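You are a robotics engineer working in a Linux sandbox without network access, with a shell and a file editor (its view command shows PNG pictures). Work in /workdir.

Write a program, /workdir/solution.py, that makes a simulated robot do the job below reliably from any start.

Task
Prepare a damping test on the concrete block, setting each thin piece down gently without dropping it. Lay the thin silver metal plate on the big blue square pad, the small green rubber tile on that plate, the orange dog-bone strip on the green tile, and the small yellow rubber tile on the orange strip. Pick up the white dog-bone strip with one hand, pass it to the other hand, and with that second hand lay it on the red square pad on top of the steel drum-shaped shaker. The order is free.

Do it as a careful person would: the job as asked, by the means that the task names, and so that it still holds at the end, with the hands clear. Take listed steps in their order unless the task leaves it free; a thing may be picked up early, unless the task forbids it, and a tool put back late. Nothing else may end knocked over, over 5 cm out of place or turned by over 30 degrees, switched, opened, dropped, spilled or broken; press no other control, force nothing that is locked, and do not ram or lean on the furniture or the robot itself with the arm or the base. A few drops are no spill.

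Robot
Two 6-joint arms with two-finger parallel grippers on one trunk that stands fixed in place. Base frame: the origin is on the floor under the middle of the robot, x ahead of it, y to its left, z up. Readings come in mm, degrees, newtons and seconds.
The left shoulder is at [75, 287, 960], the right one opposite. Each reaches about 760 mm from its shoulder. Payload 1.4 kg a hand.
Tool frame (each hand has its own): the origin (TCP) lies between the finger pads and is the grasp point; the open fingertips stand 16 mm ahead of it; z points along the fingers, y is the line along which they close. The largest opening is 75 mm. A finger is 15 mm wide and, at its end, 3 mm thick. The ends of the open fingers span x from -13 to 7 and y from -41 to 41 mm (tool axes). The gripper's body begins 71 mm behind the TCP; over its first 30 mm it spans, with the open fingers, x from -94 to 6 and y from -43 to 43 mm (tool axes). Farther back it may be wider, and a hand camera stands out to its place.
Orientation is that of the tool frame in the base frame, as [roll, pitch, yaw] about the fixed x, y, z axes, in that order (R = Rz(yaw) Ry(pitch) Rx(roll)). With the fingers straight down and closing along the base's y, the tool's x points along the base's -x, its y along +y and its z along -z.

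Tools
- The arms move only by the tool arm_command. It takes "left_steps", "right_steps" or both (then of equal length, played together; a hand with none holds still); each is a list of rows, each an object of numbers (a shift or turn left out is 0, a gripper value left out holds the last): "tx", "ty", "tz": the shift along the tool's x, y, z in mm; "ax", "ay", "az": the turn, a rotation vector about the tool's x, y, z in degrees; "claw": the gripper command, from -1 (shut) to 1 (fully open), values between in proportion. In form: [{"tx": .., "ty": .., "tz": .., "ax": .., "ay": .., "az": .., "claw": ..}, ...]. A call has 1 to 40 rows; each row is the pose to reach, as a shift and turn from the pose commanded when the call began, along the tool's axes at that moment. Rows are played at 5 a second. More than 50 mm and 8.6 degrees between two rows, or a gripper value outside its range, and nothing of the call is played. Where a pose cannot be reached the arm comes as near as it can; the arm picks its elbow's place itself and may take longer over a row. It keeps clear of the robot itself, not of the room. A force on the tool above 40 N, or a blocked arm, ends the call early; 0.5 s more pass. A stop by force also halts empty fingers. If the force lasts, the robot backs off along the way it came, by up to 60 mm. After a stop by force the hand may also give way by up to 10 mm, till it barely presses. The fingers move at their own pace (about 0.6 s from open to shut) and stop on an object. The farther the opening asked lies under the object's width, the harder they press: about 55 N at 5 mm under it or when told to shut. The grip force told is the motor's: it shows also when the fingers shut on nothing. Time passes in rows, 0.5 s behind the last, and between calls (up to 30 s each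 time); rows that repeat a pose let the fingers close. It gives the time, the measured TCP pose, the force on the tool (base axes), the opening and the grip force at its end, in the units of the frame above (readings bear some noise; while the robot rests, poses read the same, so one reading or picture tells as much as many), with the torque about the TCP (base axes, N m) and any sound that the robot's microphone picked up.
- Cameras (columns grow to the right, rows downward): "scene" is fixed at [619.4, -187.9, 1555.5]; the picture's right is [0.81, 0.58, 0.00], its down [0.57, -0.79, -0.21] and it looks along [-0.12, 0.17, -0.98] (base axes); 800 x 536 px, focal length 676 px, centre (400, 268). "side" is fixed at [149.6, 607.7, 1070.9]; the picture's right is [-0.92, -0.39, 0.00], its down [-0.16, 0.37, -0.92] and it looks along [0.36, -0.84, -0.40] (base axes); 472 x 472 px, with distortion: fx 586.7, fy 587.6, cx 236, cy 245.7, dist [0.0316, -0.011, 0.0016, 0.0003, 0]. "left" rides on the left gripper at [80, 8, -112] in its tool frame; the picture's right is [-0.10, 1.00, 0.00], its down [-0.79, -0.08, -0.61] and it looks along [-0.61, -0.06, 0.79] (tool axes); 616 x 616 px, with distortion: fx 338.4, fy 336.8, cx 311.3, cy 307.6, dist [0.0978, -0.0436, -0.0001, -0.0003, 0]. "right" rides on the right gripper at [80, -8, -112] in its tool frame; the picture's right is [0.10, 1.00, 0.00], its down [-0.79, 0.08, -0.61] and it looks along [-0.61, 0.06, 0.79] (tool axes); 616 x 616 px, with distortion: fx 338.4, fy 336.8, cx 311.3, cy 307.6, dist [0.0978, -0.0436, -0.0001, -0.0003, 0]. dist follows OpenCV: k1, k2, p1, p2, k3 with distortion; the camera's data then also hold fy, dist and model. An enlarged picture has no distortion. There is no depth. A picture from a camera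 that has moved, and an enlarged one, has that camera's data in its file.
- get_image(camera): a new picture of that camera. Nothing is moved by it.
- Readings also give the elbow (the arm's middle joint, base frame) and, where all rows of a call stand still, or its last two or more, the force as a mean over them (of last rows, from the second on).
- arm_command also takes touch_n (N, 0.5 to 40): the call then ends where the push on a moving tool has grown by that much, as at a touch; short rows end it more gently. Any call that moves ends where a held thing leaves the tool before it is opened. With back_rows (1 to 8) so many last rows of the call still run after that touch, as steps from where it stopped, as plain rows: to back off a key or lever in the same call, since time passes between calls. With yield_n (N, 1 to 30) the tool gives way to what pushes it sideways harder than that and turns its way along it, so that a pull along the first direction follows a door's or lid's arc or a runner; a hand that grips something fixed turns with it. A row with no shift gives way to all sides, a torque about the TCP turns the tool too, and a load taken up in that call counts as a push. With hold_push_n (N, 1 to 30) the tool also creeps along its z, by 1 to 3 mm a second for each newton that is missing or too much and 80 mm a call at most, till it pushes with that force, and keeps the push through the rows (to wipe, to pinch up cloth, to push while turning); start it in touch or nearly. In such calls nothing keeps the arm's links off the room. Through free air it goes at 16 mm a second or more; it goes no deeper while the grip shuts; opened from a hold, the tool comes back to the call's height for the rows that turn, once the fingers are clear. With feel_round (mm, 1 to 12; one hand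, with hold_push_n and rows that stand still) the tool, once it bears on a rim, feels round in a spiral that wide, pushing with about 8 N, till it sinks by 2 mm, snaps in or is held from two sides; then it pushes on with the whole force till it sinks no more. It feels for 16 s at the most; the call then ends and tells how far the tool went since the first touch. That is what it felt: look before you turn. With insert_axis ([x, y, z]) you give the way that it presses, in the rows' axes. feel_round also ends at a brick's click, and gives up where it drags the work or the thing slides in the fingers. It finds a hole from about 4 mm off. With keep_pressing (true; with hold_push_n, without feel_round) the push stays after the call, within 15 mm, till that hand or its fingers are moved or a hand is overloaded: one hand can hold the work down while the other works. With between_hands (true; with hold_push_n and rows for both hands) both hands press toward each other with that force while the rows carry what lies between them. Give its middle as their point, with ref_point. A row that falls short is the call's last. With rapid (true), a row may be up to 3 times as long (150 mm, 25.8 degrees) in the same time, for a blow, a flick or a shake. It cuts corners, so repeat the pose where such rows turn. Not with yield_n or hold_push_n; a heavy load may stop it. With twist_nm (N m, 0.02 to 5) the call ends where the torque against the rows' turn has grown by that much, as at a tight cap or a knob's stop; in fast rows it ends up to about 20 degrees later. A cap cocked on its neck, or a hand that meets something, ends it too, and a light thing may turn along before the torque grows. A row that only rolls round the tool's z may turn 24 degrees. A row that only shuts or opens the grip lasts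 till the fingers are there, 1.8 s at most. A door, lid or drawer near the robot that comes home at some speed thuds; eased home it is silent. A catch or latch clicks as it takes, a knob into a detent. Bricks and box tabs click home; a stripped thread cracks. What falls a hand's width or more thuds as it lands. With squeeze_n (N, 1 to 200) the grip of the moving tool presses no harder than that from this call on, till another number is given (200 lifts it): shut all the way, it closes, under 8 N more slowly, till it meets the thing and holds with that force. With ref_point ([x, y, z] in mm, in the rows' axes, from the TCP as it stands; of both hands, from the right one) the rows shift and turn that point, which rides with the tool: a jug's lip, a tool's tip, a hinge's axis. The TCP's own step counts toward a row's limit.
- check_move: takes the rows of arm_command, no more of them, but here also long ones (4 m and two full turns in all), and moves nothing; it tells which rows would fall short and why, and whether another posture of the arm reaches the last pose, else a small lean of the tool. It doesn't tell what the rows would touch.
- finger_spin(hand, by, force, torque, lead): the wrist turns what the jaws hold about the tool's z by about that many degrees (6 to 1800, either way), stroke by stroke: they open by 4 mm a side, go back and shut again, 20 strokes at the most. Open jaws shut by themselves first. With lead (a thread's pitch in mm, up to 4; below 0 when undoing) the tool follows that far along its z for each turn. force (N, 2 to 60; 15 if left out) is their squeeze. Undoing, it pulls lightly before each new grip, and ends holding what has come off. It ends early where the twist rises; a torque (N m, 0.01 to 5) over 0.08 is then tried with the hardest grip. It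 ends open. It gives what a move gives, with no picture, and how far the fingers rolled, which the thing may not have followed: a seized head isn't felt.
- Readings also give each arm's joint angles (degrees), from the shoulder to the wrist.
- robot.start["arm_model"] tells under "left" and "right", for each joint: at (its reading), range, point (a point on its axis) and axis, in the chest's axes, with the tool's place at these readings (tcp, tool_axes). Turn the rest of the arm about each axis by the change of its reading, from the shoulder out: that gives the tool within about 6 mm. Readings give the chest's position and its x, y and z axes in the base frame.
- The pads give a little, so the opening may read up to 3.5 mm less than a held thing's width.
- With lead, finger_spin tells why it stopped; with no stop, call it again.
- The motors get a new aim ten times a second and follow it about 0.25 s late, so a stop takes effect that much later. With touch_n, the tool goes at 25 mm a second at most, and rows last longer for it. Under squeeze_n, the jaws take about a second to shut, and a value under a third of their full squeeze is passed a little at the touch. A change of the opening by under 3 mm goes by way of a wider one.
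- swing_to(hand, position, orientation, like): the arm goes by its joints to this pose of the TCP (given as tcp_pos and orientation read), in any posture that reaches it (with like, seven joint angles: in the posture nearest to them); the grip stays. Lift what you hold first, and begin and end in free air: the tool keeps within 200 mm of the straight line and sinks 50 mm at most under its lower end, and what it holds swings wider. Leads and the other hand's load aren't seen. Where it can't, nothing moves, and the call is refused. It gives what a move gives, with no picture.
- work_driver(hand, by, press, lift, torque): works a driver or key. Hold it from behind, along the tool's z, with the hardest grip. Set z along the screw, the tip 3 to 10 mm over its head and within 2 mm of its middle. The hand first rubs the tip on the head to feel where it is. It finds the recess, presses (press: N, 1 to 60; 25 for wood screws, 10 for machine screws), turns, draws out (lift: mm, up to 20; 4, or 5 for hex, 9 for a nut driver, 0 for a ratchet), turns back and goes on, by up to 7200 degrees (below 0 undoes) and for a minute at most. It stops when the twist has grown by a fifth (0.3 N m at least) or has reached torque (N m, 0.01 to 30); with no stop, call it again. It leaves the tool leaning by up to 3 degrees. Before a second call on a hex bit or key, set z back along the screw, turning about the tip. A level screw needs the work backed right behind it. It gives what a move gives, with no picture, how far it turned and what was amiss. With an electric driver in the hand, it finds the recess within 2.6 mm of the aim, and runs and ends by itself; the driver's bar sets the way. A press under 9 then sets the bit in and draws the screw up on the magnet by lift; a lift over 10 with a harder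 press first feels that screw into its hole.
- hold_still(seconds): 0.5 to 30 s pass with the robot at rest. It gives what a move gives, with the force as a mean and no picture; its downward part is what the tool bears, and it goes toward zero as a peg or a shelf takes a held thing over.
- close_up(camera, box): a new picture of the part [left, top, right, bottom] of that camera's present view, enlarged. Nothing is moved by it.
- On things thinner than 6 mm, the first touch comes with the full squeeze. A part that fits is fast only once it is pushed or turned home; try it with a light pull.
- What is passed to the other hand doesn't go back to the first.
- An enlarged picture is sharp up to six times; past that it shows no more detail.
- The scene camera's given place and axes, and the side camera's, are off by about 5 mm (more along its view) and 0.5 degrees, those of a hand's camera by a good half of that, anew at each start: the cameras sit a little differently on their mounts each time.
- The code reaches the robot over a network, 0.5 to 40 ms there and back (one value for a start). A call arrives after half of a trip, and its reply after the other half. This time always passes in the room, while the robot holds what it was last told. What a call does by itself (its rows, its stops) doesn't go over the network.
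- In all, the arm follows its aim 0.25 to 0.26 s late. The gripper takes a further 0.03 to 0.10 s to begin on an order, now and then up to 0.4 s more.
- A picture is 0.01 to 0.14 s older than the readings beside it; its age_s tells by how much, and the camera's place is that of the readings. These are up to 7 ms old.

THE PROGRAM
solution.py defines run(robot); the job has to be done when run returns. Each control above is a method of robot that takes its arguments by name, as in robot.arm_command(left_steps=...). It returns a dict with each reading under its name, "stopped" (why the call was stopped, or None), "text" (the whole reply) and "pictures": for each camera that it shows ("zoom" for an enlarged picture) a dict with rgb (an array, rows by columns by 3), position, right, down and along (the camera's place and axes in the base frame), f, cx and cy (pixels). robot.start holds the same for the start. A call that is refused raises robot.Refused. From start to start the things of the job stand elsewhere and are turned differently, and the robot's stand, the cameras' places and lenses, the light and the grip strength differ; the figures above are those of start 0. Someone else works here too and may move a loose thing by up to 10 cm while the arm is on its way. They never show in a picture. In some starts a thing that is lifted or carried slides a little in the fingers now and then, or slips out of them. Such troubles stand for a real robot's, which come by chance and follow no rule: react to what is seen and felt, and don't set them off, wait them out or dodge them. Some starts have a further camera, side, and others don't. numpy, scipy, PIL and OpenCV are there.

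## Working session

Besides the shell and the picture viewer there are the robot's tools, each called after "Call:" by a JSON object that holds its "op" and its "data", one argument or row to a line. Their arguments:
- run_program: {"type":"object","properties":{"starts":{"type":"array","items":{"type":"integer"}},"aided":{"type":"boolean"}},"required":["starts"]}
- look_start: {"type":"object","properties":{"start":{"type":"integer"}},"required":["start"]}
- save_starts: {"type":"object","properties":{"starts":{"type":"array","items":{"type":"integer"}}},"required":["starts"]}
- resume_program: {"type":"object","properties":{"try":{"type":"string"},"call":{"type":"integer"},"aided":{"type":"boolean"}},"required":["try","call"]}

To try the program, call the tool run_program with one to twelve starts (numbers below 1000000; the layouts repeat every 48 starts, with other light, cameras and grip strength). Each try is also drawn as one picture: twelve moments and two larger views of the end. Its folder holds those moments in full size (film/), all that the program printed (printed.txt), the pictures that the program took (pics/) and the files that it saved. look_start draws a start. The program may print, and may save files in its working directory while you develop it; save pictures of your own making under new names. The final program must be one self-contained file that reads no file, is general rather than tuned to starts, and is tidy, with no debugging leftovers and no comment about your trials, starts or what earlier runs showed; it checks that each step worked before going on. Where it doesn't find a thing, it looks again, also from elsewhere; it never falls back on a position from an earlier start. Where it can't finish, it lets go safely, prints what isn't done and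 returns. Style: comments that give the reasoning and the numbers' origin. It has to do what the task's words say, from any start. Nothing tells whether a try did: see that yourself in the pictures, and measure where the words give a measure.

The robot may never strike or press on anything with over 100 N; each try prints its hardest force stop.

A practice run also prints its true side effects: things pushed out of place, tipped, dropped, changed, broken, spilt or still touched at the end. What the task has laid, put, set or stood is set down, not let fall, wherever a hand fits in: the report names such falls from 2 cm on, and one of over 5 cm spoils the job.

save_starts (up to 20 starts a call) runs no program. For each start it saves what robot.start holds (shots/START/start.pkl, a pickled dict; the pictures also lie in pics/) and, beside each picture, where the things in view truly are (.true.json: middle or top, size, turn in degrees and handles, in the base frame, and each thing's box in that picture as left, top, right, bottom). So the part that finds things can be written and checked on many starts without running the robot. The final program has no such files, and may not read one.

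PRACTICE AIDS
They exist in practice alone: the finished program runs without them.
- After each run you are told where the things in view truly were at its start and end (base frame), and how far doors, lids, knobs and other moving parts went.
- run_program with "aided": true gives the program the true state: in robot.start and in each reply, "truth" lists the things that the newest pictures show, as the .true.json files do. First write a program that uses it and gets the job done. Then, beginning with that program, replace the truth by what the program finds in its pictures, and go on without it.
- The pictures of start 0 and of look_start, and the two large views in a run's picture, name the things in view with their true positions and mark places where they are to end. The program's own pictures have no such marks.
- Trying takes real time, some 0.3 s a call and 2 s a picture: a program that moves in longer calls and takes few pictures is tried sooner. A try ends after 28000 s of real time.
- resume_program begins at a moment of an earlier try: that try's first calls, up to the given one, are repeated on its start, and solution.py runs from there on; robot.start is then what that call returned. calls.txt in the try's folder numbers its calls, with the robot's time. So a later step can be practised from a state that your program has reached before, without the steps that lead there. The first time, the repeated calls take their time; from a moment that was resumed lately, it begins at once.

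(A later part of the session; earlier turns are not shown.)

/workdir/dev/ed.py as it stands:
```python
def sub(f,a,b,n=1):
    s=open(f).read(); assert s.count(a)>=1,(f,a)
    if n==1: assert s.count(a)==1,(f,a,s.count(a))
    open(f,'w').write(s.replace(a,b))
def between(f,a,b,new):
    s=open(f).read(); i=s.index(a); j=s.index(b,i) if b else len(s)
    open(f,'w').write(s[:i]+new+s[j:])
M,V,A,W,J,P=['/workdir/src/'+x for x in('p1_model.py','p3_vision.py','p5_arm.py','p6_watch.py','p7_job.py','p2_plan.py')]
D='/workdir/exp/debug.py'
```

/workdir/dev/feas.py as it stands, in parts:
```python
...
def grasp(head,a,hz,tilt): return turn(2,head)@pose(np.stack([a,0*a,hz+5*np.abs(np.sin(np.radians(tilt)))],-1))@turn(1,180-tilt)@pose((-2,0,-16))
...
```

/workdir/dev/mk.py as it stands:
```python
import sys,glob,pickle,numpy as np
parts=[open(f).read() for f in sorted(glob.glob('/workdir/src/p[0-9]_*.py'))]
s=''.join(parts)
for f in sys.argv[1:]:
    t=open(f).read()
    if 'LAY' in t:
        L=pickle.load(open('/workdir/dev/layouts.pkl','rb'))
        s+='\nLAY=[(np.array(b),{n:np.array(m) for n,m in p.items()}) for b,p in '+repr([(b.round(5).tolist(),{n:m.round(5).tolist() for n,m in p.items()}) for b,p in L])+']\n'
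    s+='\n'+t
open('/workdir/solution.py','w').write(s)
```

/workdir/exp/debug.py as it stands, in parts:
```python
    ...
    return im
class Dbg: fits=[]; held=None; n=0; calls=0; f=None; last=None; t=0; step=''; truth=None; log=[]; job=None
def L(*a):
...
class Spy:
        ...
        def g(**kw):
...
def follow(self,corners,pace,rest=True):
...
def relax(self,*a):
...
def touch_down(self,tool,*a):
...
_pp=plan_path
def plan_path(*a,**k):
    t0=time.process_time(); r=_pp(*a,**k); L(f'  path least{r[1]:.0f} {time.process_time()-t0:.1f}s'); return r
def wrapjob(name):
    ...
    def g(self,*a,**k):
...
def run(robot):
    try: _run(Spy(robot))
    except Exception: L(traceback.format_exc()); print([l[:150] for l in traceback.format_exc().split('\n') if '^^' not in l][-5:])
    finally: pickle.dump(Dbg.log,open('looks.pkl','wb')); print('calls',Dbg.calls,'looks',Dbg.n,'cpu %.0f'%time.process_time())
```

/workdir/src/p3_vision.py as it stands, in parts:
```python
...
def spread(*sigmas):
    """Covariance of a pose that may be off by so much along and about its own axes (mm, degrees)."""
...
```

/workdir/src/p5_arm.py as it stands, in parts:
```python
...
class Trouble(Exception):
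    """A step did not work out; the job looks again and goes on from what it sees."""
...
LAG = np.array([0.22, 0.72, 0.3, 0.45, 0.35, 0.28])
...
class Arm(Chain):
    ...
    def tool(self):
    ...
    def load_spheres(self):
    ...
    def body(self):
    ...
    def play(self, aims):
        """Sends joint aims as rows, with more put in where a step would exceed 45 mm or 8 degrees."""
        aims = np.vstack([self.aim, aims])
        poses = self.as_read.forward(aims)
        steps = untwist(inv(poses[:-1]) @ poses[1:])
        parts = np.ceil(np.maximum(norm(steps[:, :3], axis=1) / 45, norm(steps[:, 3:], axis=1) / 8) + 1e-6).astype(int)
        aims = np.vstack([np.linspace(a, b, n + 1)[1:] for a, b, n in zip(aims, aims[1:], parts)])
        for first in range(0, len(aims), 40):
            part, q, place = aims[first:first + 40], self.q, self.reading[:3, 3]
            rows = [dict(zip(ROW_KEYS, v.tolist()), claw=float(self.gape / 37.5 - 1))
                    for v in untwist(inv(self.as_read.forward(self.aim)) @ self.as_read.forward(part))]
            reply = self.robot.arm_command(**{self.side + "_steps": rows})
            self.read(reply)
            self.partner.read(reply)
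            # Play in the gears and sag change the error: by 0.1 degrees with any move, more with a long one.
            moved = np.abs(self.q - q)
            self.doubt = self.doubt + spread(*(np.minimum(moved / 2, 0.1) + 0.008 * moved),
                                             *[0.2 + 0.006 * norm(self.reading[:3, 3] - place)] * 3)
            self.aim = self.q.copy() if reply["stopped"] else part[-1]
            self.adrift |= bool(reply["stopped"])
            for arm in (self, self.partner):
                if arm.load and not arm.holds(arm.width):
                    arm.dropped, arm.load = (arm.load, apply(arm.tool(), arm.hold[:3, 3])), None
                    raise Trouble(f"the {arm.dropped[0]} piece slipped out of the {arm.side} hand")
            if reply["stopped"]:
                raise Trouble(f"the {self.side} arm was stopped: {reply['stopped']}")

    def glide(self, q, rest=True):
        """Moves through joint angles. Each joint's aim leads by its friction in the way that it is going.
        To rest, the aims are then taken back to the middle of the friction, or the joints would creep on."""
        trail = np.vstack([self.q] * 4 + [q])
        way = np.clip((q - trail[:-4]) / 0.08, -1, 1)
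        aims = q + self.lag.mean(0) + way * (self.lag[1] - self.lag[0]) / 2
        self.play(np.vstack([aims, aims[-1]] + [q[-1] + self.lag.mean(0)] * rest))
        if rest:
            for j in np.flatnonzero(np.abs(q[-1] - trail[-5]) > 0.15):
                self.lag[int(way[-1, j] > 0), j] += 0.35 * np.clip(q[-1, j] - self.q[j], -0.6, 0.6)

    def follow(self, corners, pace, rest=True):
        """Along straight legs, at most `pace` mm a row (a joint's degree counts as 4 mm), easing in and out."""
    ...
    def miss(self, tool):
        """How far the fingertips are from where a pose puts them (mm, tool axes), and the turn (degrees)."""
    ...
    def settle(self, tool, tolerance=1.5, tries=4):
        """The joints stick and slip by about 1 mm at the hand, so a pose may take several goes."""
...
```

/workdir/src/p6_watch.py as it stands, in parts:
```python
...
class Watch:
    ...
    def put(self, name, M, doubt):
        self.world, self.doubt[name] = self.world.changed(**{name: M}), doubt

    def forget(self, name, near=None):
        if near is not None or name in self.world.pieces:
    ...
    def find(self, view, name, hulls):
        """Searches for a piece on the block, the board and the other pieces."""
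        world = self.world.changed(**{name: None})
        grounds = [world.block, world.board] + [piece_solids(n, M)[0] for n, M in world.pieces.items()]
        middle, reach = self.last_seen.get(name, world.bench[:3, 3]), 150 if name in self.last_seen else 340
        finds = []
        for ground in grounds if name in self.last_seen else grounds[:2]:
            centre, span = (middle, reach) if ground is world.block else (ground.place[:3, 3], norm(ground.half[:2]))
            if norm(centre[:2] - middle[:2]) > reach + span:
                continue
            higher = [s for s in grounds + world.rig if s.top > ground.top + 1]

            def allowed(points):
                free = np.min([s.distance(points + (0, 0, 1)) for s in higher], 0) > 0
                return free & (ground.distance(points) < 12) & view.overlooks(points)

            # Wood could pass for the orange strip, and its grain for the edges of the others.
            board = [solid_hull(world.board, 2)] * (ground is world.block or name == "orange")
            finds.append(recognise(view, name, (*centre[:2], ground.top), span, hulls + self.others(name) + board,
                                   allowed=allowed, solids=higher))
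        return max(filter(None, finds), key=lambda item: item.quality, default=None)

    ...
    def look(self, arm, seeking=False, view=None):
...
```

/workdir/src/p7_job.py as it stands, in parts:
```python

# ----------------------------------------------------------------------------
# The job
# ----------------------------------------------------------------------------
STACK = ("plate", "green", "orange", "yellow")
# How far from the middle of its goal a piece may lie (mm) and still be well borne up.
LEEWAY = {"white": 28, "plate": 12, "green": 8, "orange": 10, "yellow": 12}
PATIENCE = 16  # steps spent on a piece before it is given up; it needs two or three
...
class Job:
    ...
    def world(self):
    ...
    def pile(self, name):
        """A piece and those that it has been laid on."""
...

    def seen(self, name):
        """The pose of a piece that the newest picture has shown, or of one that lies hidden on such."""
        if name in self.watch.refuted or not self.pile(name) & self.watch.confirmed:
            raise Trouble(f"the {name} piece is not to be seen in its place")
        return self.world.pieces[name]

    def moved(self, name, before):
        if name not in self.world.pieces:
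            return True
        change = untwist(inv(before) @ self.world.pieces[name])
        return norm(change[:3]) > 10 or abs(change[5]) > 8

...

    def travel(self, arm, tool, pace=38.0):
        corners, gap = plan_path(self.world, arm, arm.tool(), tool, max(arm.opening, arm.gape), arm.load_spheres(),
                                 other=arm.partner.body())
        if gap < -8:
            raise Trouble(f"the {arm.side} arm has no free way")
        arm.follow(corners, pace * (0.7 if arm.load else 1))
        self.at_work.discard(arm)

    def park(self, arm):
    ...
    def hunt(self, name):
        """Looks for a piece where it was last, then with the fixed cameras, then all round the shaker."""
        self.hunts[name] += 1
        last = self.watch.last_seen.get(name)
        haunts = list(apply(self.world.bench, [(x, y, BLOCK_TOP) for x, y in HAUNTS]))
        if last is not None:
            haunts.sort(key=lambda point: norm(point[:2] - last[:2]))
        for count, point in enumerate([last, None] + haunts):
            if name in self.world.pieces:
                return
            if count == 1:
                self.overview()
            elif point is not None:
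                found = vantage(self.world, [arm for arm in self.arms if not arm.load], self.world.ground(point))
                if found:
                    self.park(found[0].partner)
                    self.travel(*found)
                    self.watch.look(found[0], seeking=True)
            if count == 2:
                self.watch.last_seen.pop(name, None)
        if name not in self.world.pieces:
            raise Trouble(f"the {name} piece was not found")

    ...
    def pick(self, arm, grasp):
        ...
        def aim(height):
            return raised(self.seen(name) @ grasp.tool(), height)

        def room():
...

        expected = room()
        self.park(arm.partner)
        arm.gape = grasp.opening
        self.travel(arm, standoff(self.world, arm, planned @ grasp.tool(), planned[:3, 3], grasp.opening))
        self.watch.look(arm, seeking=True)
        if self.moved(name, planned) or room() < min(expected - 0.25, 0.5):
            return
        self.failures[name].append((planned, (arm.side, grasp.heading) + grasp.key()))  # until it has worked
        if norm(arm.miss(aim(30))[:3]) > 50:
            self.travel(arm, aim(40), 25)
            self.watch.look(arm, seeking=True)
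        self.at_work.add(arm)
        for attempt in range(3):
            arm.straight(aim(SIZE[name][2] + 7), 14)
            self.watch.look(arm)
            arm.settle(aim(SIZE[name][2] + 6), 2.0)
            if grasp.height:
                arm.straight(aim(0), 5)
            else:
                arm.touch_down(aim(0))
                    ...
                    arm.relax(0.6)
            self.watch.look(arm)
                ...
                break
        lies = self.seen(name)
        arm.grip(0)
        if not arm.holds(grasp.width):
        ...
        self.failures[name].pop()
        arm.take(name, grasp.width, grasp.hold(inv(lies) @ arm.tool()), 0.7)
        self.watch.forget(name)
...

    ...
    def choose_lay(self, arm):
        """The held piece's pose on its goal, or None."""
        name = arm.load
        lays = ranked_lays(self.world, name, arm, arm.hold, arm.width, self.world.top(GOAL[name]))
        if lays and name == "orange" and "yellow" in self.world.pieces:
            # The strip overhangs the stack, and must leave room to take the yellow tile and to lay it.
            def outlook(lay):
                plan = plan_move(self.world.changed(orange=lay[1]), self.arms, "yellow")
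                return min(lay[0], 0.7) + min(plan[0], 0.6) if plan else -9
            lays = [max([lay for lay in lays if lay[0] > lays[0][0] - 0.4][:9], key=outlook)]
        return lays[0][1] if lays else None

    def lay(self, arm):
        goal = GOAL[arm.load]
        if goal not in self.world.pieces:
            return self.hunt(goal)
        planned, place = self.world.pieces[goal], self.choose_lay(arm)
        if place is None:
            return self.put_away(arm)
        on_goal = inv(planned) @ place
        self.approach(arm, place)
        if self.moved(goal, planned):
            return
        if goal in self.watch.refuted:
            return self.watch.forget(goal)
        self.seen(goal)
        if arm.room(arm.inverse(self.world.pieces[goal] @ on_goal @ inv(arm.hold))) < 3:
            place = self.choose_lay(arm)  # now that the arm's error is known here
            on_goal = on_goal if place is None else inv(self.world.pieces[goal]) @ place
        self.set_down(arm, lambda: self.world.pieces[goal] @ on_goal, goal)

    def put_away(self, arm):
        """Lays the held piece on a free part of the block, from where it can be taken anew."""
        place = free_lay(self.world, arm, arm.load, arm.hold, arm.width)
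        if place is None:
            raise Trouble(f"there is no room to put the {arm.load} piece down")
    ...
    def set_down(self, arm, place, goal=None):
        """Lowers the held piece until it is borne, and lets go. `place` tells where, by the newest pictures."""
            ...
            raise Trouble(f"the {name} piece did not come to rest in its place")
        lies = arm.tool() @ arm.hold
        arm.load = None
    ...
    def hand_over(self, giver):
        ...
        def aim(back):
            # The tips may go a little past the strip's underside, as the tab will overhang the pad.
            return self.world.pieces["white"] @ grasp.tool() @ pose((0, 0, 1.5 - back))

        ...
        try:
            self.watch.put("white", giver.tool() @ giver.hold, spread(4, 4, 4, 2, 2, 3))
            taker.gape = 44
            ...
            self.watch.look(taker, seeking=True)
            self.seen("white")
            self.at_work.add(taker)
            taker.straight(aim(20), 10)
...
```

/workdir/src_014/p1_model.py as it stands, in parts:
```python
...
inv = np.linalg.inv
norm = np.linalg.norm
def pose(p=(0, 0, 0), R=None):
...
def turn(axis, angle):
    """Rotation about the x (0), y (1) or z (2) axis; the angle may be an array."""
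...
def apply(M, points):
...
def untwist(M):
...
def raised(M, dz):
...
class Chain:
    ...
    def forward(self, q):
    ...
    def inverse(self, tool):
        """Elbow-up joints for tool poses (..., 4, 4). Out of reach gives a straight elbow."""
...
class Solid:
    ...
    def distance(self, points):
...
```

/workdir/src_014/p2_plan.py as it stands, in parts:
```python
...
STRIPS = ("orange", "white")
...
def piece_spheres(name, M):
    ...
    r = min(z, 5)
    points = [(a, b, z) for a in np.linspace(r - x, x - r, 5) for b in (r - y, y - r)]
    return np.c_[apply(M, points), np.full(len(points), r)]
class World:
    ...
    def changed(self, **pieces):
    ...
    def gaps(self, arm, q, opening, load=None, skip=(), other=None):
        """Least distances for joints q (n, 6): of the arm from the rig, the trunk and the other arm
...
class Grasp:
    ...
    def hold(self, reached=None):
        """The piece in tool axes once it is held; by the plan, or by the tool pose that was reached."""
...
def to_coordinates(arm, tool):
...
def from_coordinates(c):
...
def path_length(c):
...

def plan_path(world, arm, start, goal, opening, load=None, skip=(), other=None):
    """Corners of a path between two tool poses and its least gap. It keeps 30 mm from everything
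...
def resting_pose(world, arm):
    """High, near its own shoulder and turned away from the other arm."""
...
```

```bash
cd /workdir && sed -n '140,152p' runs/015_start36/trace.txt | cut -c1-200 | sed 's/  */ /g'; cat > /tmp/e4.py <<'EOF'
import sys; sys.path.insert(0,'/workdir/dev')
from ed import *
sub(W,"150 if name in self.last_seen else 340","150 if name in self.last_seen else 400")
sub(W,'''        """Searches for a piece on the block, the board and the other pieces."""''',
'''        """Searches for a piece on the block, the board and the other pieces: within 150 mm of where it was,
        as it may have been moved by 100, or else out to the block's corners."""''')
between(P,"def plan_path(world","\n\n# ----------------------------------------------------------------------------\n# Places to look from",
'''def plan_path(world, arm, start, goal, opening, load=None, other=None):
    """Corners of a path between two tool poses, or None. It keeps 30 mm from everything where it can,
    and otherwise hardly less than its two ends do."""
    a, b = to_coordinates(arm, start), to_coordinates(arm, goal)

    def gaps_along(corners, spacing):
        """A degree to a joint's limit counts as 4 mm."""
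        t = np.linspace(0, 1, 5 + int(np.median(path_length(corners).max(1)) / spacing))[:, None]
        c = np.concatenate([corners[:, i, None] * (1 - t) + corners[:, i + 1, None] * t for i in range(3)], 1)
        q = arm.inverse(from_coordinates(c.reshape(-1, 6)))
        gap = np.stack(world.gaps(arm, q, opening, load, (), other) + (arm.room(q) * 4,))
        return gap.reshape(5, len(corners), -1), c

    straight, home = np.linspace(a, b, 4), to_coordinates(arm, resting_pose(world, arm))
    ends = gaps_along(straight[None], 999)[0][:, :, [0, -1], None]
    rng = np.random.default_rng(0)
    # The corners are varied at random, ever less; from the straight way, and then from one that goes round by home.
    for best in (straight, np.array([a, (a + 2 * home) / 3, (b + 2 * home) / 3, b])):
        for scatter in (0, 1, 1, 1, .6, .6, .3, .3, .15, 1.5, 1, .5, .3, .15):
            corners = np.repeat(best[None], 1 if scatter == 0 else 30, 0)
            shared = rng.normal(size=(len(corners) - 1, 1, 6))
            corners[1:, 1:3] += scatter * (shared + 0.7 * rng.normal(size=(len(corners) - 1, 2, 6))) * (50, 50, 45, 12, 2, 7)
            gap, c = gaps_along(corners, 35)
            way = np.c_[np.zeros(len(c)), np.cumsum(path_length(c), 1)]
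            wanted = np.minimum(30, np.minimum(ends[:, :, 0] + 0.15 * way, ends[:, :, 1] + 0.15 * (way[:, -1:] - way)) - 2)
            short = np.maximum(wanted - gap, 0).max(0)
            # A load is kept over the block, where it comes to no harm should it slip.
            astray = (load is not None) * world.block.distance(c[..., :3] * (1, 1, 0) + (0, 0, 100)).clip(0).mean(1)
            i = np.argmin(way[:, -1] + 25 * short.max(1) + 60 * short.mean(1) + 6 * astray)
            best = corners[i]
            if short[i].max() < (4 if scatter != .15 else 12):
                break
        if (gaps_along(best[None], 10)[0].min((1, 2)) > np.minimum(10, ends.min((1, 2, 3)) - 4)).all():
            return best
    return None
''')
between(J,"        corners, gap = plan_path(","        arm.follow(corners",
'''        corners = plan_path(self.world, arm, arm.tool(), tool, max(arm.opening, arm.gape), arm.load_spheres(),
                            arm.partner.body())
        if corners is None:
            raise Trouble(f"the {arm.side} arm has no free way")
''')
between(A,"        aims = np.vstack([self.aim, aims])","        for first in range(0",
'''        aims = np.vstack([self.aim, aims])
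        while True:
            poses = self.as_read.forward(aims)
            steps = untwist(inv(poses[:-1]) @ poses[1:])
            long = np.flatnonzero((norm(steps[:, :3], axis=1) > 48) | (norm(steps[:, 3:], axis=1) > 8.3))
            if not len(long):
                break
            aims = np.insert(aims, long + 1, (aims[long] + aims[long + 1]) / 2, 0)
''')
sub(A,"for first in range(0, len(aims), 40):","for first in range(1, len(aims), 40):")
sub(A,"would exceed 45 mm or 8 degrees","would near the limit of 50 mm or 8.6 degrees")
sub(A,'''            self.aim = self.q.copy() if reply["stopped"] else part[-1]
            self.adrift |= bool(reply["stopped"])
''','''            stopped = reply["stopped"] or (np.abs(self.q - part[-1]).max() > 8 and "it did not follow its rows")
            self.aim = self.q.copy() if reply["stopped"] else part[-1]
            self.adrift |= bool(stopped)
''')
sub(A,'''            if reply["stopped"]:
                raise Trouble(f"the {self.side} arm was stopped: {reply['stopped']}")''','''            if stopped:
                raise Trouble(f"the {self.side} arm fell short: {stopped}")''')
sub(A,'''np.clip(q[-1, j] - self.q[j], -0.6, 0.6)
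''','''np.clip(q[-1, j] - self.q[j], -0.6, 0.6)
            self.lag = np.clip(self.lag, np.array([-LAG, LAG]) - 0.7, np.array([-LAG, LAG]) + 0.7)  # more is a touch
''')
sub(J,'"green": 8,','"green": 11,')
# pick
between(J,'''    def seen(self, name):''',"    def moved(self",
'''    def lies(self, name):
        """The pose of a piece, unless the newest picture has shown that it is not there."""
        if name in self.watch.refuted or name not in self.world.pieces:
            raise Trouble(f"the {name} piece is gone from its place")
        return self.world.pieces[name]

    def check_seen(self, name):
        """The newest picture must have shown the piece, or those on which it lies hidden."""
        if not self.pile(name) & self.watch.confirmed:
            raise Trouble(f"the {name} piece is not to be seen in its place")

''')
sub(J,"return raised(self.seen(name) @ grasp.tool(), height)","return raised(self.lies(name) @ grasp.tool(), height)")
sub(J,'''  # until it has worked
''','''  # until it has worked
        self.check_seen(name)
''')
between(J,"            if grasp.height:\n","            self.watch.look(arm)\n            miss",
'''            if grasp.height or not arm.touch_down(aim(0)):  # an overhanging tab has nothing under it
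                arm.straight(aim(0), 5)
            elif name in STRIPS and not grasp.lean:
                arm.relax(0.6)  # on the thin plate, or leaning, the tips must go on pressing as they close
''')
sub(J,"lies = self.seen(name)\n","lay = self.lies(name)\n")
sub(J,"grasp.hold(inv(lies) @ arm.tool()), 0.7)","grasp.hold(inv(lay) @ arm.tool()), 0.7 + abs(grasp.lean) / 16)")
sub(J,"        self.seen(goal)\n","        self.check_seen(goal)\n")
sub(J,'''            self.seen("white")\n''','''            self.check_seen("white")\n''')
sub(J,'''return self.world.pieces["white"] @ grasp.tool() @ pose((0, 0, 1.5 - back))''','''return self.lies("white") @ grasp.tool() @ pose((0, 0, 1.5 - back))''')
sub(J,'''            self.watch.put("white", giver.tool() @ giver.hold, spread(4, 4, 4, 2, 2, 3))''','''            self.watch.put("white", giver.tool() @ giver.hold, spread(4, 4, 4, 2, 2, 3))''')
sub(W,'''        self.world, self.doubt[name] = self.world.changed(**{name: M}), doubt
''','''        self.world, self.doubt[name] = self.world.changed(**{name: M}), doubt
        self.refuted.discard(name)
''')
sub(J,"self.set_down(arm, lambda: self.world.pieces[goal] @ on_goal, goal)","self.set_down(arm, lambda: self.lies(goal) @ on_goal, goal)")
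between(J,"        name = arm.load\n\n        def aim(height):\n            return raised(place()","        lies = arm.tool() @ arm.hold",
'''        name = arm.load
        rise = 0.0  # how much higher than expected the piece, or a fingertip under it, has met the surface

        def aim(height):
            return raised(place() @ inv(arm.hold), height + rise)

        def offset():
            return apply(arm.tool(), arm.hold[:3, 3]) - place()[:3, 3]

        def fits(attempt):
            """Each further go may drag what lies beneath, so ever more is allowed; but the yellow tile must
            balance on the strip's neck, which leaves 4 mm to either side."""
            across = offset() @ self.world.pieces[goal][:3, 1] if name == "yellow" and goal else 0
            return norm(offset()[:2]) < (4.5 + 1.5 * attempt if goal else 15) and abs(across) < 1.5 + 0.4 * attempt \\
                and offset()[2] < 4 + rise

        if norm(arm.miss(aim(20))[:3]) > 40:
            self.travel(arm, aim(28), 25)
            self.watch.look(arm, seeking=True)
        self.at_work.add(arm)
        for attempt in range(5):
            arm.straight(aim(7), 10)
            self.watch.look(arm)
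            arm.settle(aim(5), 1.2, 3)
            borne, met = arm.touch_down(aim(0)), offset()[2]
            arm.relax()
            self.watch.look(arm)
            if borne and fits(attempt):
                break
            rise = np.clip(met, -5, 14)
        else:
            raise Trouble(f"the {name} piece did not come to rest in its place")
''')
sub(J,'''                if found:
                    self.park(found[0].partner)
                    self.travel(*found)
                    self.watch.look(found[0], seeking=True)''','''                if found:
                    self.park(found[0].partner)
                    if self.way(*found) is not None:
                        self.travel(*found)
                        self.watch.look(found[0], seeking=True)''')
between(J,"    def travel(self, arm","        if corners is None",
'''    def way(self, arm, tool):
        return plan_path(self.world, arm, arm.tool(), tool, max(arm.opening, arm.gape), arm.load_spheres(), arm.partner.body())

    def travel(self, arm, tool, pace=38.0):
        corners = self.way(arm, tool)
''')
sub(D,'''def plan_path(*a,**k):
    t0=time.process_time(); r=_pp(*a,**k); L(f'  path least{r[1]:.0f} {time.process_time()-t0:.1f}s'); return r''',
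'''def plan_path(world,arm,start,goal,opening,load=None,other=None):
    t0=time.process_time(); r=_pp(world,arm,start,goal,opening,load,other); dt=time.process_time()-t0
    Dbg.paths.append(pickle.dumps((world.bench,world.pieces,arm.side,arm.error,start,goal,opening,load,other)))
    if r is None: L(f'  path NONE {dt:.1f}s'); return r
    q=arm.inverse(from_coordinates(np.vstack([np.linspace(a,b,15) for a,b in zip(r,r[1:])]))); g=np.array(world.gaps(arm,q,opening,load,(),other))
    L(f'  path least{g.min():.0f} {dt:.1f}s kind{g.min(1).argmin()} ends{g[:,0].min():.0f},{g[:,-1].min():.0f}'); return r''')
sub(D,"log=[]; job=None","log=[]; job=None; paths=[]")
sub(D,"pickle.dump(Dbg.log,open('looks.pkl','wb'));","pickle.dump(Dbg.log,open('looks.pkl','wb')); pickle.dump(Dbg.paths,open('paths.pkl','wb'));")
EOF
python3 /tmp/e4.py && python3 dev/mk.py exp/debug.py && sed -n '/def pick(self/,/def choose_lay/p' src/p7_job.py; ls dev
```

```text
[115 230.7] move r len12 miss[-0.9 -1.4 -0.7][-0. 0.2 0. ] F[-6.5 -5.9 5.6] w37.0
[117 232.6] touch r borne True calls3 miss[ 1.9 1.5 -1.5] F[-8.2 -7.3 8.7]
[118 233.3] relax r by[0.5 0.7 1. ] lag[ 0.5 -0.4 0.4 -1.3 -0.1 0.3]
[119 233.3] look39 r ye0.9/0.6 or0.9/0.8 tip[551.4 90.8 550.2] d[-0.7 -0.3 -0.6 -0. -0.1 0.1] 0.4s
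[120 234.9] grip r 0 -> 22.8 53.4N moved[-0. 0.5 0.1]
[121 237.4] move r len30 miss[-2.6 -0.8 -2.9][ 0.1 0.3 -0.2] F[ 0.1 -1. -1. ] w22.8
[122 237.4] look40 r ye0.3/0.5 *or0.9/0.9 tip[548.6 90.5 577.1] d[ 0. 0. -0. 0. 0. 0.] dhold[ 0.5 -0.2 0.4 0. 0.3 0.3] off[ 86.6 167.4 -10.8] lev[-0.2 0.2] 0.4s
[122 237.4] == lay orange right
[122 237.4] path least-3 0.6s
[123 246.5] move r len390 miss[-0.7 0.4 -0.7][-0. 0.3 0. ] F[ 1.4 0.2 -2. ] w22.8
[124 246.5] look41S r bl1.0/0.2 ye0.0/0.8 gr0.9/0.2 *or0.9/0.9 tip[431.2 -84.9 617.3] d[ 0.5 -1.1 -0.5 0.1 0. -0. ] dhold[-0.1 -0. 0.1 0.1 -0. -0. ] off[-23.7 -20.6 29.6] lev[-0.2 0.1] 0.6s
[125 249.7] move r len39 miss[-2.7 -0.4 -1.2][-0. 0.3 -0.1] F[-0.1 -1.3 -1. ] w22.8
[126 249.7] look42 r bl1.0/0.1 ye0.0/0.7 gr1.0/0.4 *or0.9/0.9 tip[453.2 -65.4 592.9] d[-0.1 -0.9 0.6 0.1 -0.1 -0.1] dhold[-0.1 -0. 0. 0.1 0. 0. ] off[-1.4 -1.3 5.1] lev[-0.2 -0. ] 0.5s
    def pick(self, arm, grasp):
        """Takes a piece, or returns empty-handed if the plan no longer suits what is seen from near by."""
        name, planned = grasp.name, self.world.pieces[grasp.name]

        def aim(height):
            return raised(self.lies(name) @ grasp.tool(), height)

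        def room():
            return margin(self.world, arm, (self.world.pieces[name] @ grasp.tool())[None], grasp.opening, skip=(name,))[0]

        expected = room()
        self.park(arm.partner)
        arm.gape = grasp.opening
        self.travel(arm, standoff(self.world, arm, planned @ grasp.tool(), planned[:3, 3], grasp.opening))
        self.watch.look(arm, seeking=True)
        if self.moved(name, planned) or room() < min(expected - 0.25, 0.5):
            return
        self.failures[name].append((planned, (arm.side, grasp.heading) + grasp.key()))  # until it has worked
        self.check_seen(name)
        if norm(arm.miss(aim(30))[:3]) > 50:
            self.travel(arm, aim(40), 25)
            self.watch.look(arm, seeking=True)
        self.at_work.add(arm)
        for attempt in range(3):
            arm.straight(aim(SIZE[name][2] + 7), 14)
            self.watch.look(arm)
            arm.settle(aim(SIZE[name][2] + 6), 2.0)
            if grasp.height or not arm.touch_down(aim(0)):  # an overhanging tab has nothing under it
                arm.straight(aim(0), 5)
            elif name in STRIPS and not grasp.lean:
                arm.relax(0.6)  # on the thin plate, or leaning, the tips must go on pressing as they close
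            self.watch.look(arm)
            miss = arm.tip() - apply(aim(0), TIP)
            if norm(miss[:2]) < 5 and miss[2] < 3.5:
                break
        lay = self.lies(name)
        arm.grip(0)
        if not arm.holds(grasp.width):
            raise Trouble(f"the fingers shut to {arm.opening:.0f} mm on the {name} piece")
        self.failures[name].pop()
        arm.take(name, grasp.width, grasp.hold(inv(lay) @ arm.tool()), 0.7 + abs(grasp.lean) / 16)
        self.watch.forget(name)
        arm.straight(raised(arm.tool(), 30), 8)
        self.at_work.discard(arm)
        self.watch.look(arm)

    # Laying down

    def choose_lay(self, arm):
an.py
colstat.py
conf.py
ed.py
feas.py
feas2.py
feas3.py
geo.py
layouts.pkl
lib.py
logs.py
mini.py
mk.py
mont.py
ov.py
replay.py
rp.py
summ.py
t_bench.py
t_cam.py
t_col.py
t_col2.py
t_col3.py
t_dims.py
t_err.py
t_fing.py
t_fing2.py
t_hand.py
t_load.py
t_mount.py
t_scene.py
t_watch.py
tips.py
touch.py
tr.py
tt.sh
viz.py
vl.py
```

```bash
cd /workdir && grep -n "ye->\|==\|LOST" runs/015_start36/trace.txt | cut -c1-240 | sed 's/  */ /g' | tail -22; python3 dev/ov.py 3 400 0 015_start36:37,39-42,45
```

```text
1:[ 2 1.6] look0S - re0.9/1.0 bl0.9/1.0 gr1.0/1.0 ye0.9/1.0 or1.0/0.9 wh1.0/1.0 pl1.0/1.0 bo0.4/0.3 re->[ 613.8 -121.5 886. ][-1.2 2.3 -0. 0. 0. -0. ] bl->[420. -95. 550.] gr->[430.1 146.5 550. ] ye->[476.2 23.8 572. ] or->[507.7
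4:[ 2 1.6] == pick white left {'heading': 0.0, 'along': -47.0, 'tilt': 40.0, 'lean': 0.0, 'skew': 0.0}
20:[ 15 38.4] == hand_over white left
40:[ 30 75.4] == lay white right
56:[ 45 100.7] == pick plate right {'heading': 0.0, 'along': 0.0, 'tilt': 10.0, 'lean': 0.0, 'skew': 0.0}
69:[ 56 118.8] == lay plate right
83:[ 68 137.5] == pick green left {'heading': 270.0, 'along': 0.0, 'tilt': 25.0, 'lean': 0.0, 'skew': 0.0}
96:[ 76 156.1] == pick green right {'heading': 270.0, 'along': 0.0, 'tilt': 20.0, 'lean': 0.0, 'skew': 0.0}
117:[ 94 189.9] == lay green right
132:[108 213.0] == pick orange right {'heading': 0.0, 'along': 47.0, 'tilt': 45.0, 'lean': 0.0, 'skew': 0.0}
147:[122 237.4] == lay orange right
162:[136 263.2] look44S r bl0.9/0.2 ye0.9/1.0 gr1.0/0.6 or0.9/0.6 bo0.9/0.2 tip[456.6 -63.3 631. ] d[-0.3 -0. -0.1 0. 0.1 -0. ] ye->[420.8 16.4 550. ][-57. -8.9 -22. 0. 0. 5.6] 2.3s
163:[136 263.2] == pick yellow right {'heading': 0.0, 'along': 0.0, 'tilt': 25.0, 'lean': 0.0, 'skew': 0.0}
174:[145 280.1] == lay yellow right
188:[158 299.4] == finish 
```

View /tmp/m.png

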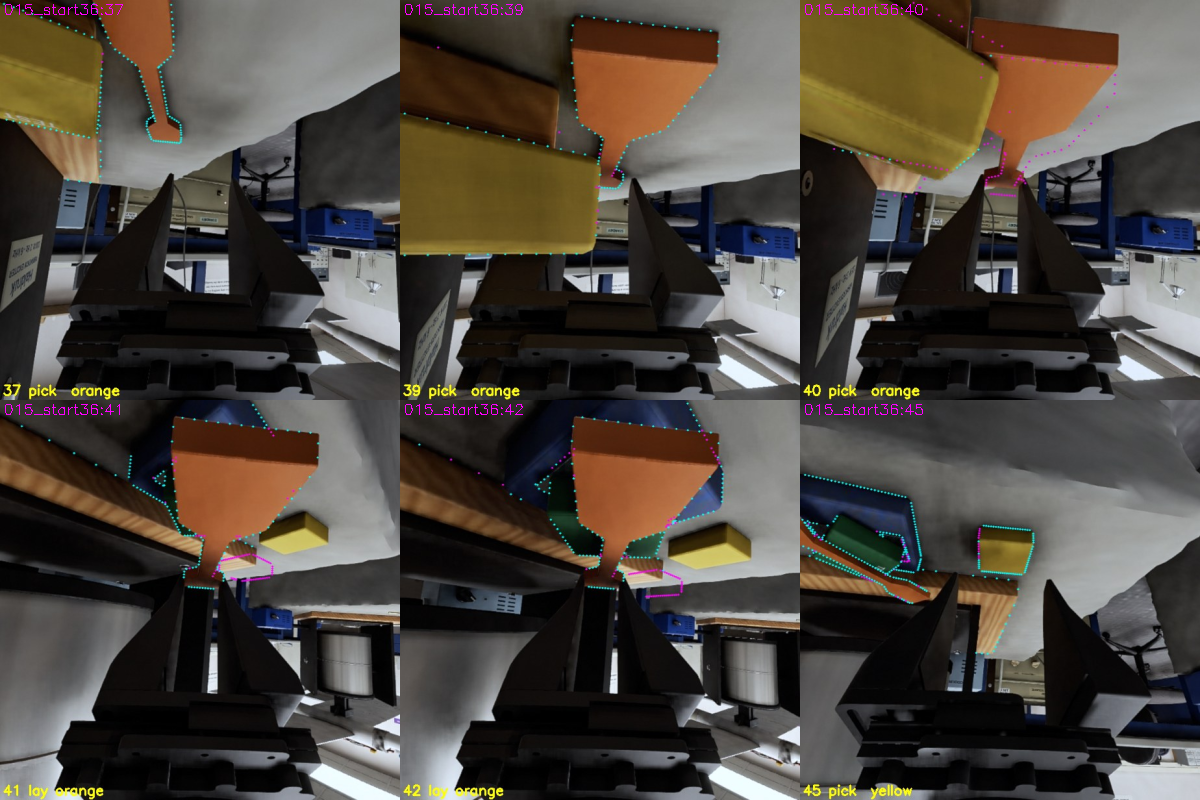

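```bash
cd /workdir && cat > /tmp/e5.py <<'EOF'
import sys; sys.path.insert(0,'/workdir/dev')
from ed import *
sub(P,"np.linspace(r - x, x - r, 5)","np.linspace(r - x, x - r, int(x / 8) + 2)")
sub(P,'''

# ----------------------------------------------------------------------------
# Places to look from''','''

def way_up(world, arm, tool, opening, load):
    """Corners of a path that lifts a piece by 30 mm: straight up, or first a little aside, away from what
    stands close by or overhangs it."""
    shifts = np.vstack([np.zeros(3)] + [d * turn(2, np.arange(0, 360, 45))[:, :3, 0] for d in (10, 20)])
    paths = np.tile(to_coordinates(arm, tool), (len(shifts), 6, 1))
    paths[:, 1:, :3] += shifts[:, None]
    paths[:, :, 2] += (0, 5, 11, 17, 23, 30)
    q = arm.inverse(from_coordinates(paths[:, 1:].reshape(-1, 6)))
    gap = np.min(world.gaps(arm, q, opening, load)[:3] + (arm.room(q) * 4,), 0).reshape(len(shifts), -1).min(1)
    return paths[np.argmax(np.minimum(gap, 5) - norm(shifts, axis=1) / 6), [0, 1, -1]]


# ----------------------------------------------------------------------------
# Places to look from''')
sub(J,"        arm.straight(raised(arm.tool(), 30), 8)\n","        arm.follow(way_up(self.world, arm, arm.tool(), arm.width, arm.load_spheres()), 7)\n")
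EOF
python3 /tmp/e5.py && python3 dev/mk.py exp/debug.py; grep -nE " (bl|pl|gr|or|re|wh|ye)0\.[012]/(0\.[3-9]|1\.0)" runs/01[345]*/trace.txt | grep -v "start38\|start34" | sed 's/tip.*//' | sed 's/runs.//; s/trace.txt//; s/  */ /g' | cut -c1-140 | head -50
```

```text
013_start0/:182:[152 281.2] look50S - re1.0/0.8 bl0.8/0.8 wh0.9/1.0 pl1.0/0.4 gr0.0/0.7 or1.0/0.7 ye0.9/0.9 bo1.0/0.3 0.9s
013_start11/:74:[ 63 124.9] look22 r bl0.9/0.4 gr1.0/1.0 ye0.2/0.3 or0.9/0.2 bo1.0/0.1 *pl0.9/0.7 
013_start16/:179:[159 297.5] look50S - re0.9/0.9 bl0.6/0.8 wh0.7/1.0 pl0.9/0.4 gr0.0/0.6 or1.0/0.7 ye1.0/1.0 bo0.9/0.3 1.0s
013_start6/:149:[129 241.3] look43 l bl0.8/0.1 ye0.8/0.8 gr0.0/0.3 or0.8/0.7 
013_start8/:163:[142 272.6] look48S - re0.9/0.9 bl0.8/0.8 wh0.8/1.0 pl0.6/0.2 gr0.0/0.5 or0.9/0.7 ye1.0/1.0 bo1.0/0.6 0.8s
014_start17/:166:[144 264.5] look47 l ye0.9/0.7 pl0.5/0.2 gr0.2/0.4 or0.9/0.8 bo0.8/0.1 
014_start17/:185:[161 292.1] look52 l bl0.9/0.6 pl0.1/0.3 gr0.4/0.5 or1.0/0.5 bo1.0/0.1 *ye0.8/0.9 
014_start18/:165:[135 259.2] look48S - re0.9/0.9 bl0.7/0.8 wh0.6/1.0 pl0.8/0.3 gr0.1/0.5 or1.0/0.7 ye1.0/1.0 bo0.9/0.6 1.5s
014_start20/:168:[137 266.2] look48S - re0.9/0.9 bl0.7/0.8 wh0.9/1.0 pl1.0/0.3 gr0.0/0.6 or1.0/0.7 ye1.0/1.0 bo0.7/0.3 0.9s
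014_start21/:157:[129 247.1] look48S - re1.0/0.9 bl0.7/0.8 wh0.5/1.0 pl0.6/0.3 gr0.0/0.4 or1.0/0.7 ye0.9/1.0 bo1.0/0.6 1.4s
014_start22/:162:[133 257.5] look48S - re0.9/0.8 bl0.7/0.8 wh0.7/1.0 pl0.7/0.4 gr0.1/0.4 or1.0/0.7 ye1.0/1.0 bo0.3/0.3 1.4s
014_start23/:170:[139 261.4] look49S - re0.8/0.8 bl0.7/0.8 wh0.6/1.0 pl0.9/0.4 gr0.1/0.4 or1.0/0.7 ye1.0/1.0 bo0.8/0.6 1.8s
014_start24/:176:[145 270.3] look49S - re1.0/0.9 bl0.9/0.8 wh0.8/1.0 pl1.0/0.3 gr0.0/0.5 or1.0/0.7 ye1.0/1.0 bo1.0/0.5 1.2s
014_start26/:167:[138 257.1] look49S - re0.9/0.9 bl0.8/0.8 wh1.0/1.0 pl0.8/0.1 gr0.1/0.5 or0.9/0.7 ye1.0/1.0 bo0.9/0.3 1.0s
014_start27/:172:[141 269.5] look49S - re1.0/0.9 bl0.7/0.8 wh0.5/1.0 pl0.5/0.3 gr0.0/0.5 or1.0/0.7 ye1.0/1.0 bo1.0/0.6 1.8s
014_start9/:180:[150 276.0] look51S - re0.9/0.8 bl0.8/0.8 wh1.0/1.0 pl0.9/0.3 gr0.1/0.5 or0.9/0.7 ye1.0/1.0 bo0.8/0.4 1.0s
015_start28/:107:[ 89 171.9] look30 r bl0.9/0.7 ye0.2/0.3 or0.7/0.1 pl1.0/0.3 bo0.9/0.2 *gr0.9/0.7 
015_start30/:172:[141 269.0] look49S - re1.0/0.9 bl0.8/0.8 wh1.0/1.0 pl1.0/0.3 gr0.1/0.3 or1.0/0.7 ye0.9/1.0 bo0.9/0.3 1.3s
015_start31/:270:[216 384.3] look75S - re0.9/0.8 bl0.8/0.8 wh0.7/1.0 pl0.9/0.4 gr0.1/0.5 or0.9/0.7 ye1.0/1.0 bo1.0/0.6 0.9s
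015_start32/:177:[148 284.1] look50S - re0.7/0.9 bl0.8/0.8 wh0.7/1.0 pl1.0/0.4 gr0.0/0.5 or0.9/0.7 ye0.9/1.0 bo1.0/0.4 0.9s
015_start36/:65:[ 53 115.0] look18 r bl1.0/0.5 ye0.2/0.3 pl0.9/1.0 bo0.8/0.1 
015_start36/:90:[ 73 151.9] look25 l gr0.0/1.0 ye0.9/0.7 or0.9/0.6 bo0.8/0.2 
015_start36/:150:[124 246.5] look41S r bl1.0/0.2 ye0.0/0.8 gr0.9/0.2 *or0.9/0.9 
015_start36/:152:[126 249.7] look42 r bl1.0/0.1 ye0.0/0.7 gr1.0/0.4 *or0.9/0.9 
015_start36/:159:[133 258.8] look43 r bl0.9/0.2 ye0.0/0.7 gr1.0/0.4 *or0.9/0.8 
015_start36/:191:[160 304.3] look53S - re0.9/0.9 bl0.7/0.7 wh0.8/1.0 pl0.9/0.4 gr0.1/0.4 or1.0/0.6 ye1.0/1.0 bo1.0/0.4 1.4s
015_start37/:180:[151 286.0] look50S - re0.9/0.9 bl0.7/0.8 wh0.8/1.0 pl1.0/0.4 gr0.0/0.6 or1.0/0.7 ye0.9/1.0 bo1.0/0.6 1.3s
```

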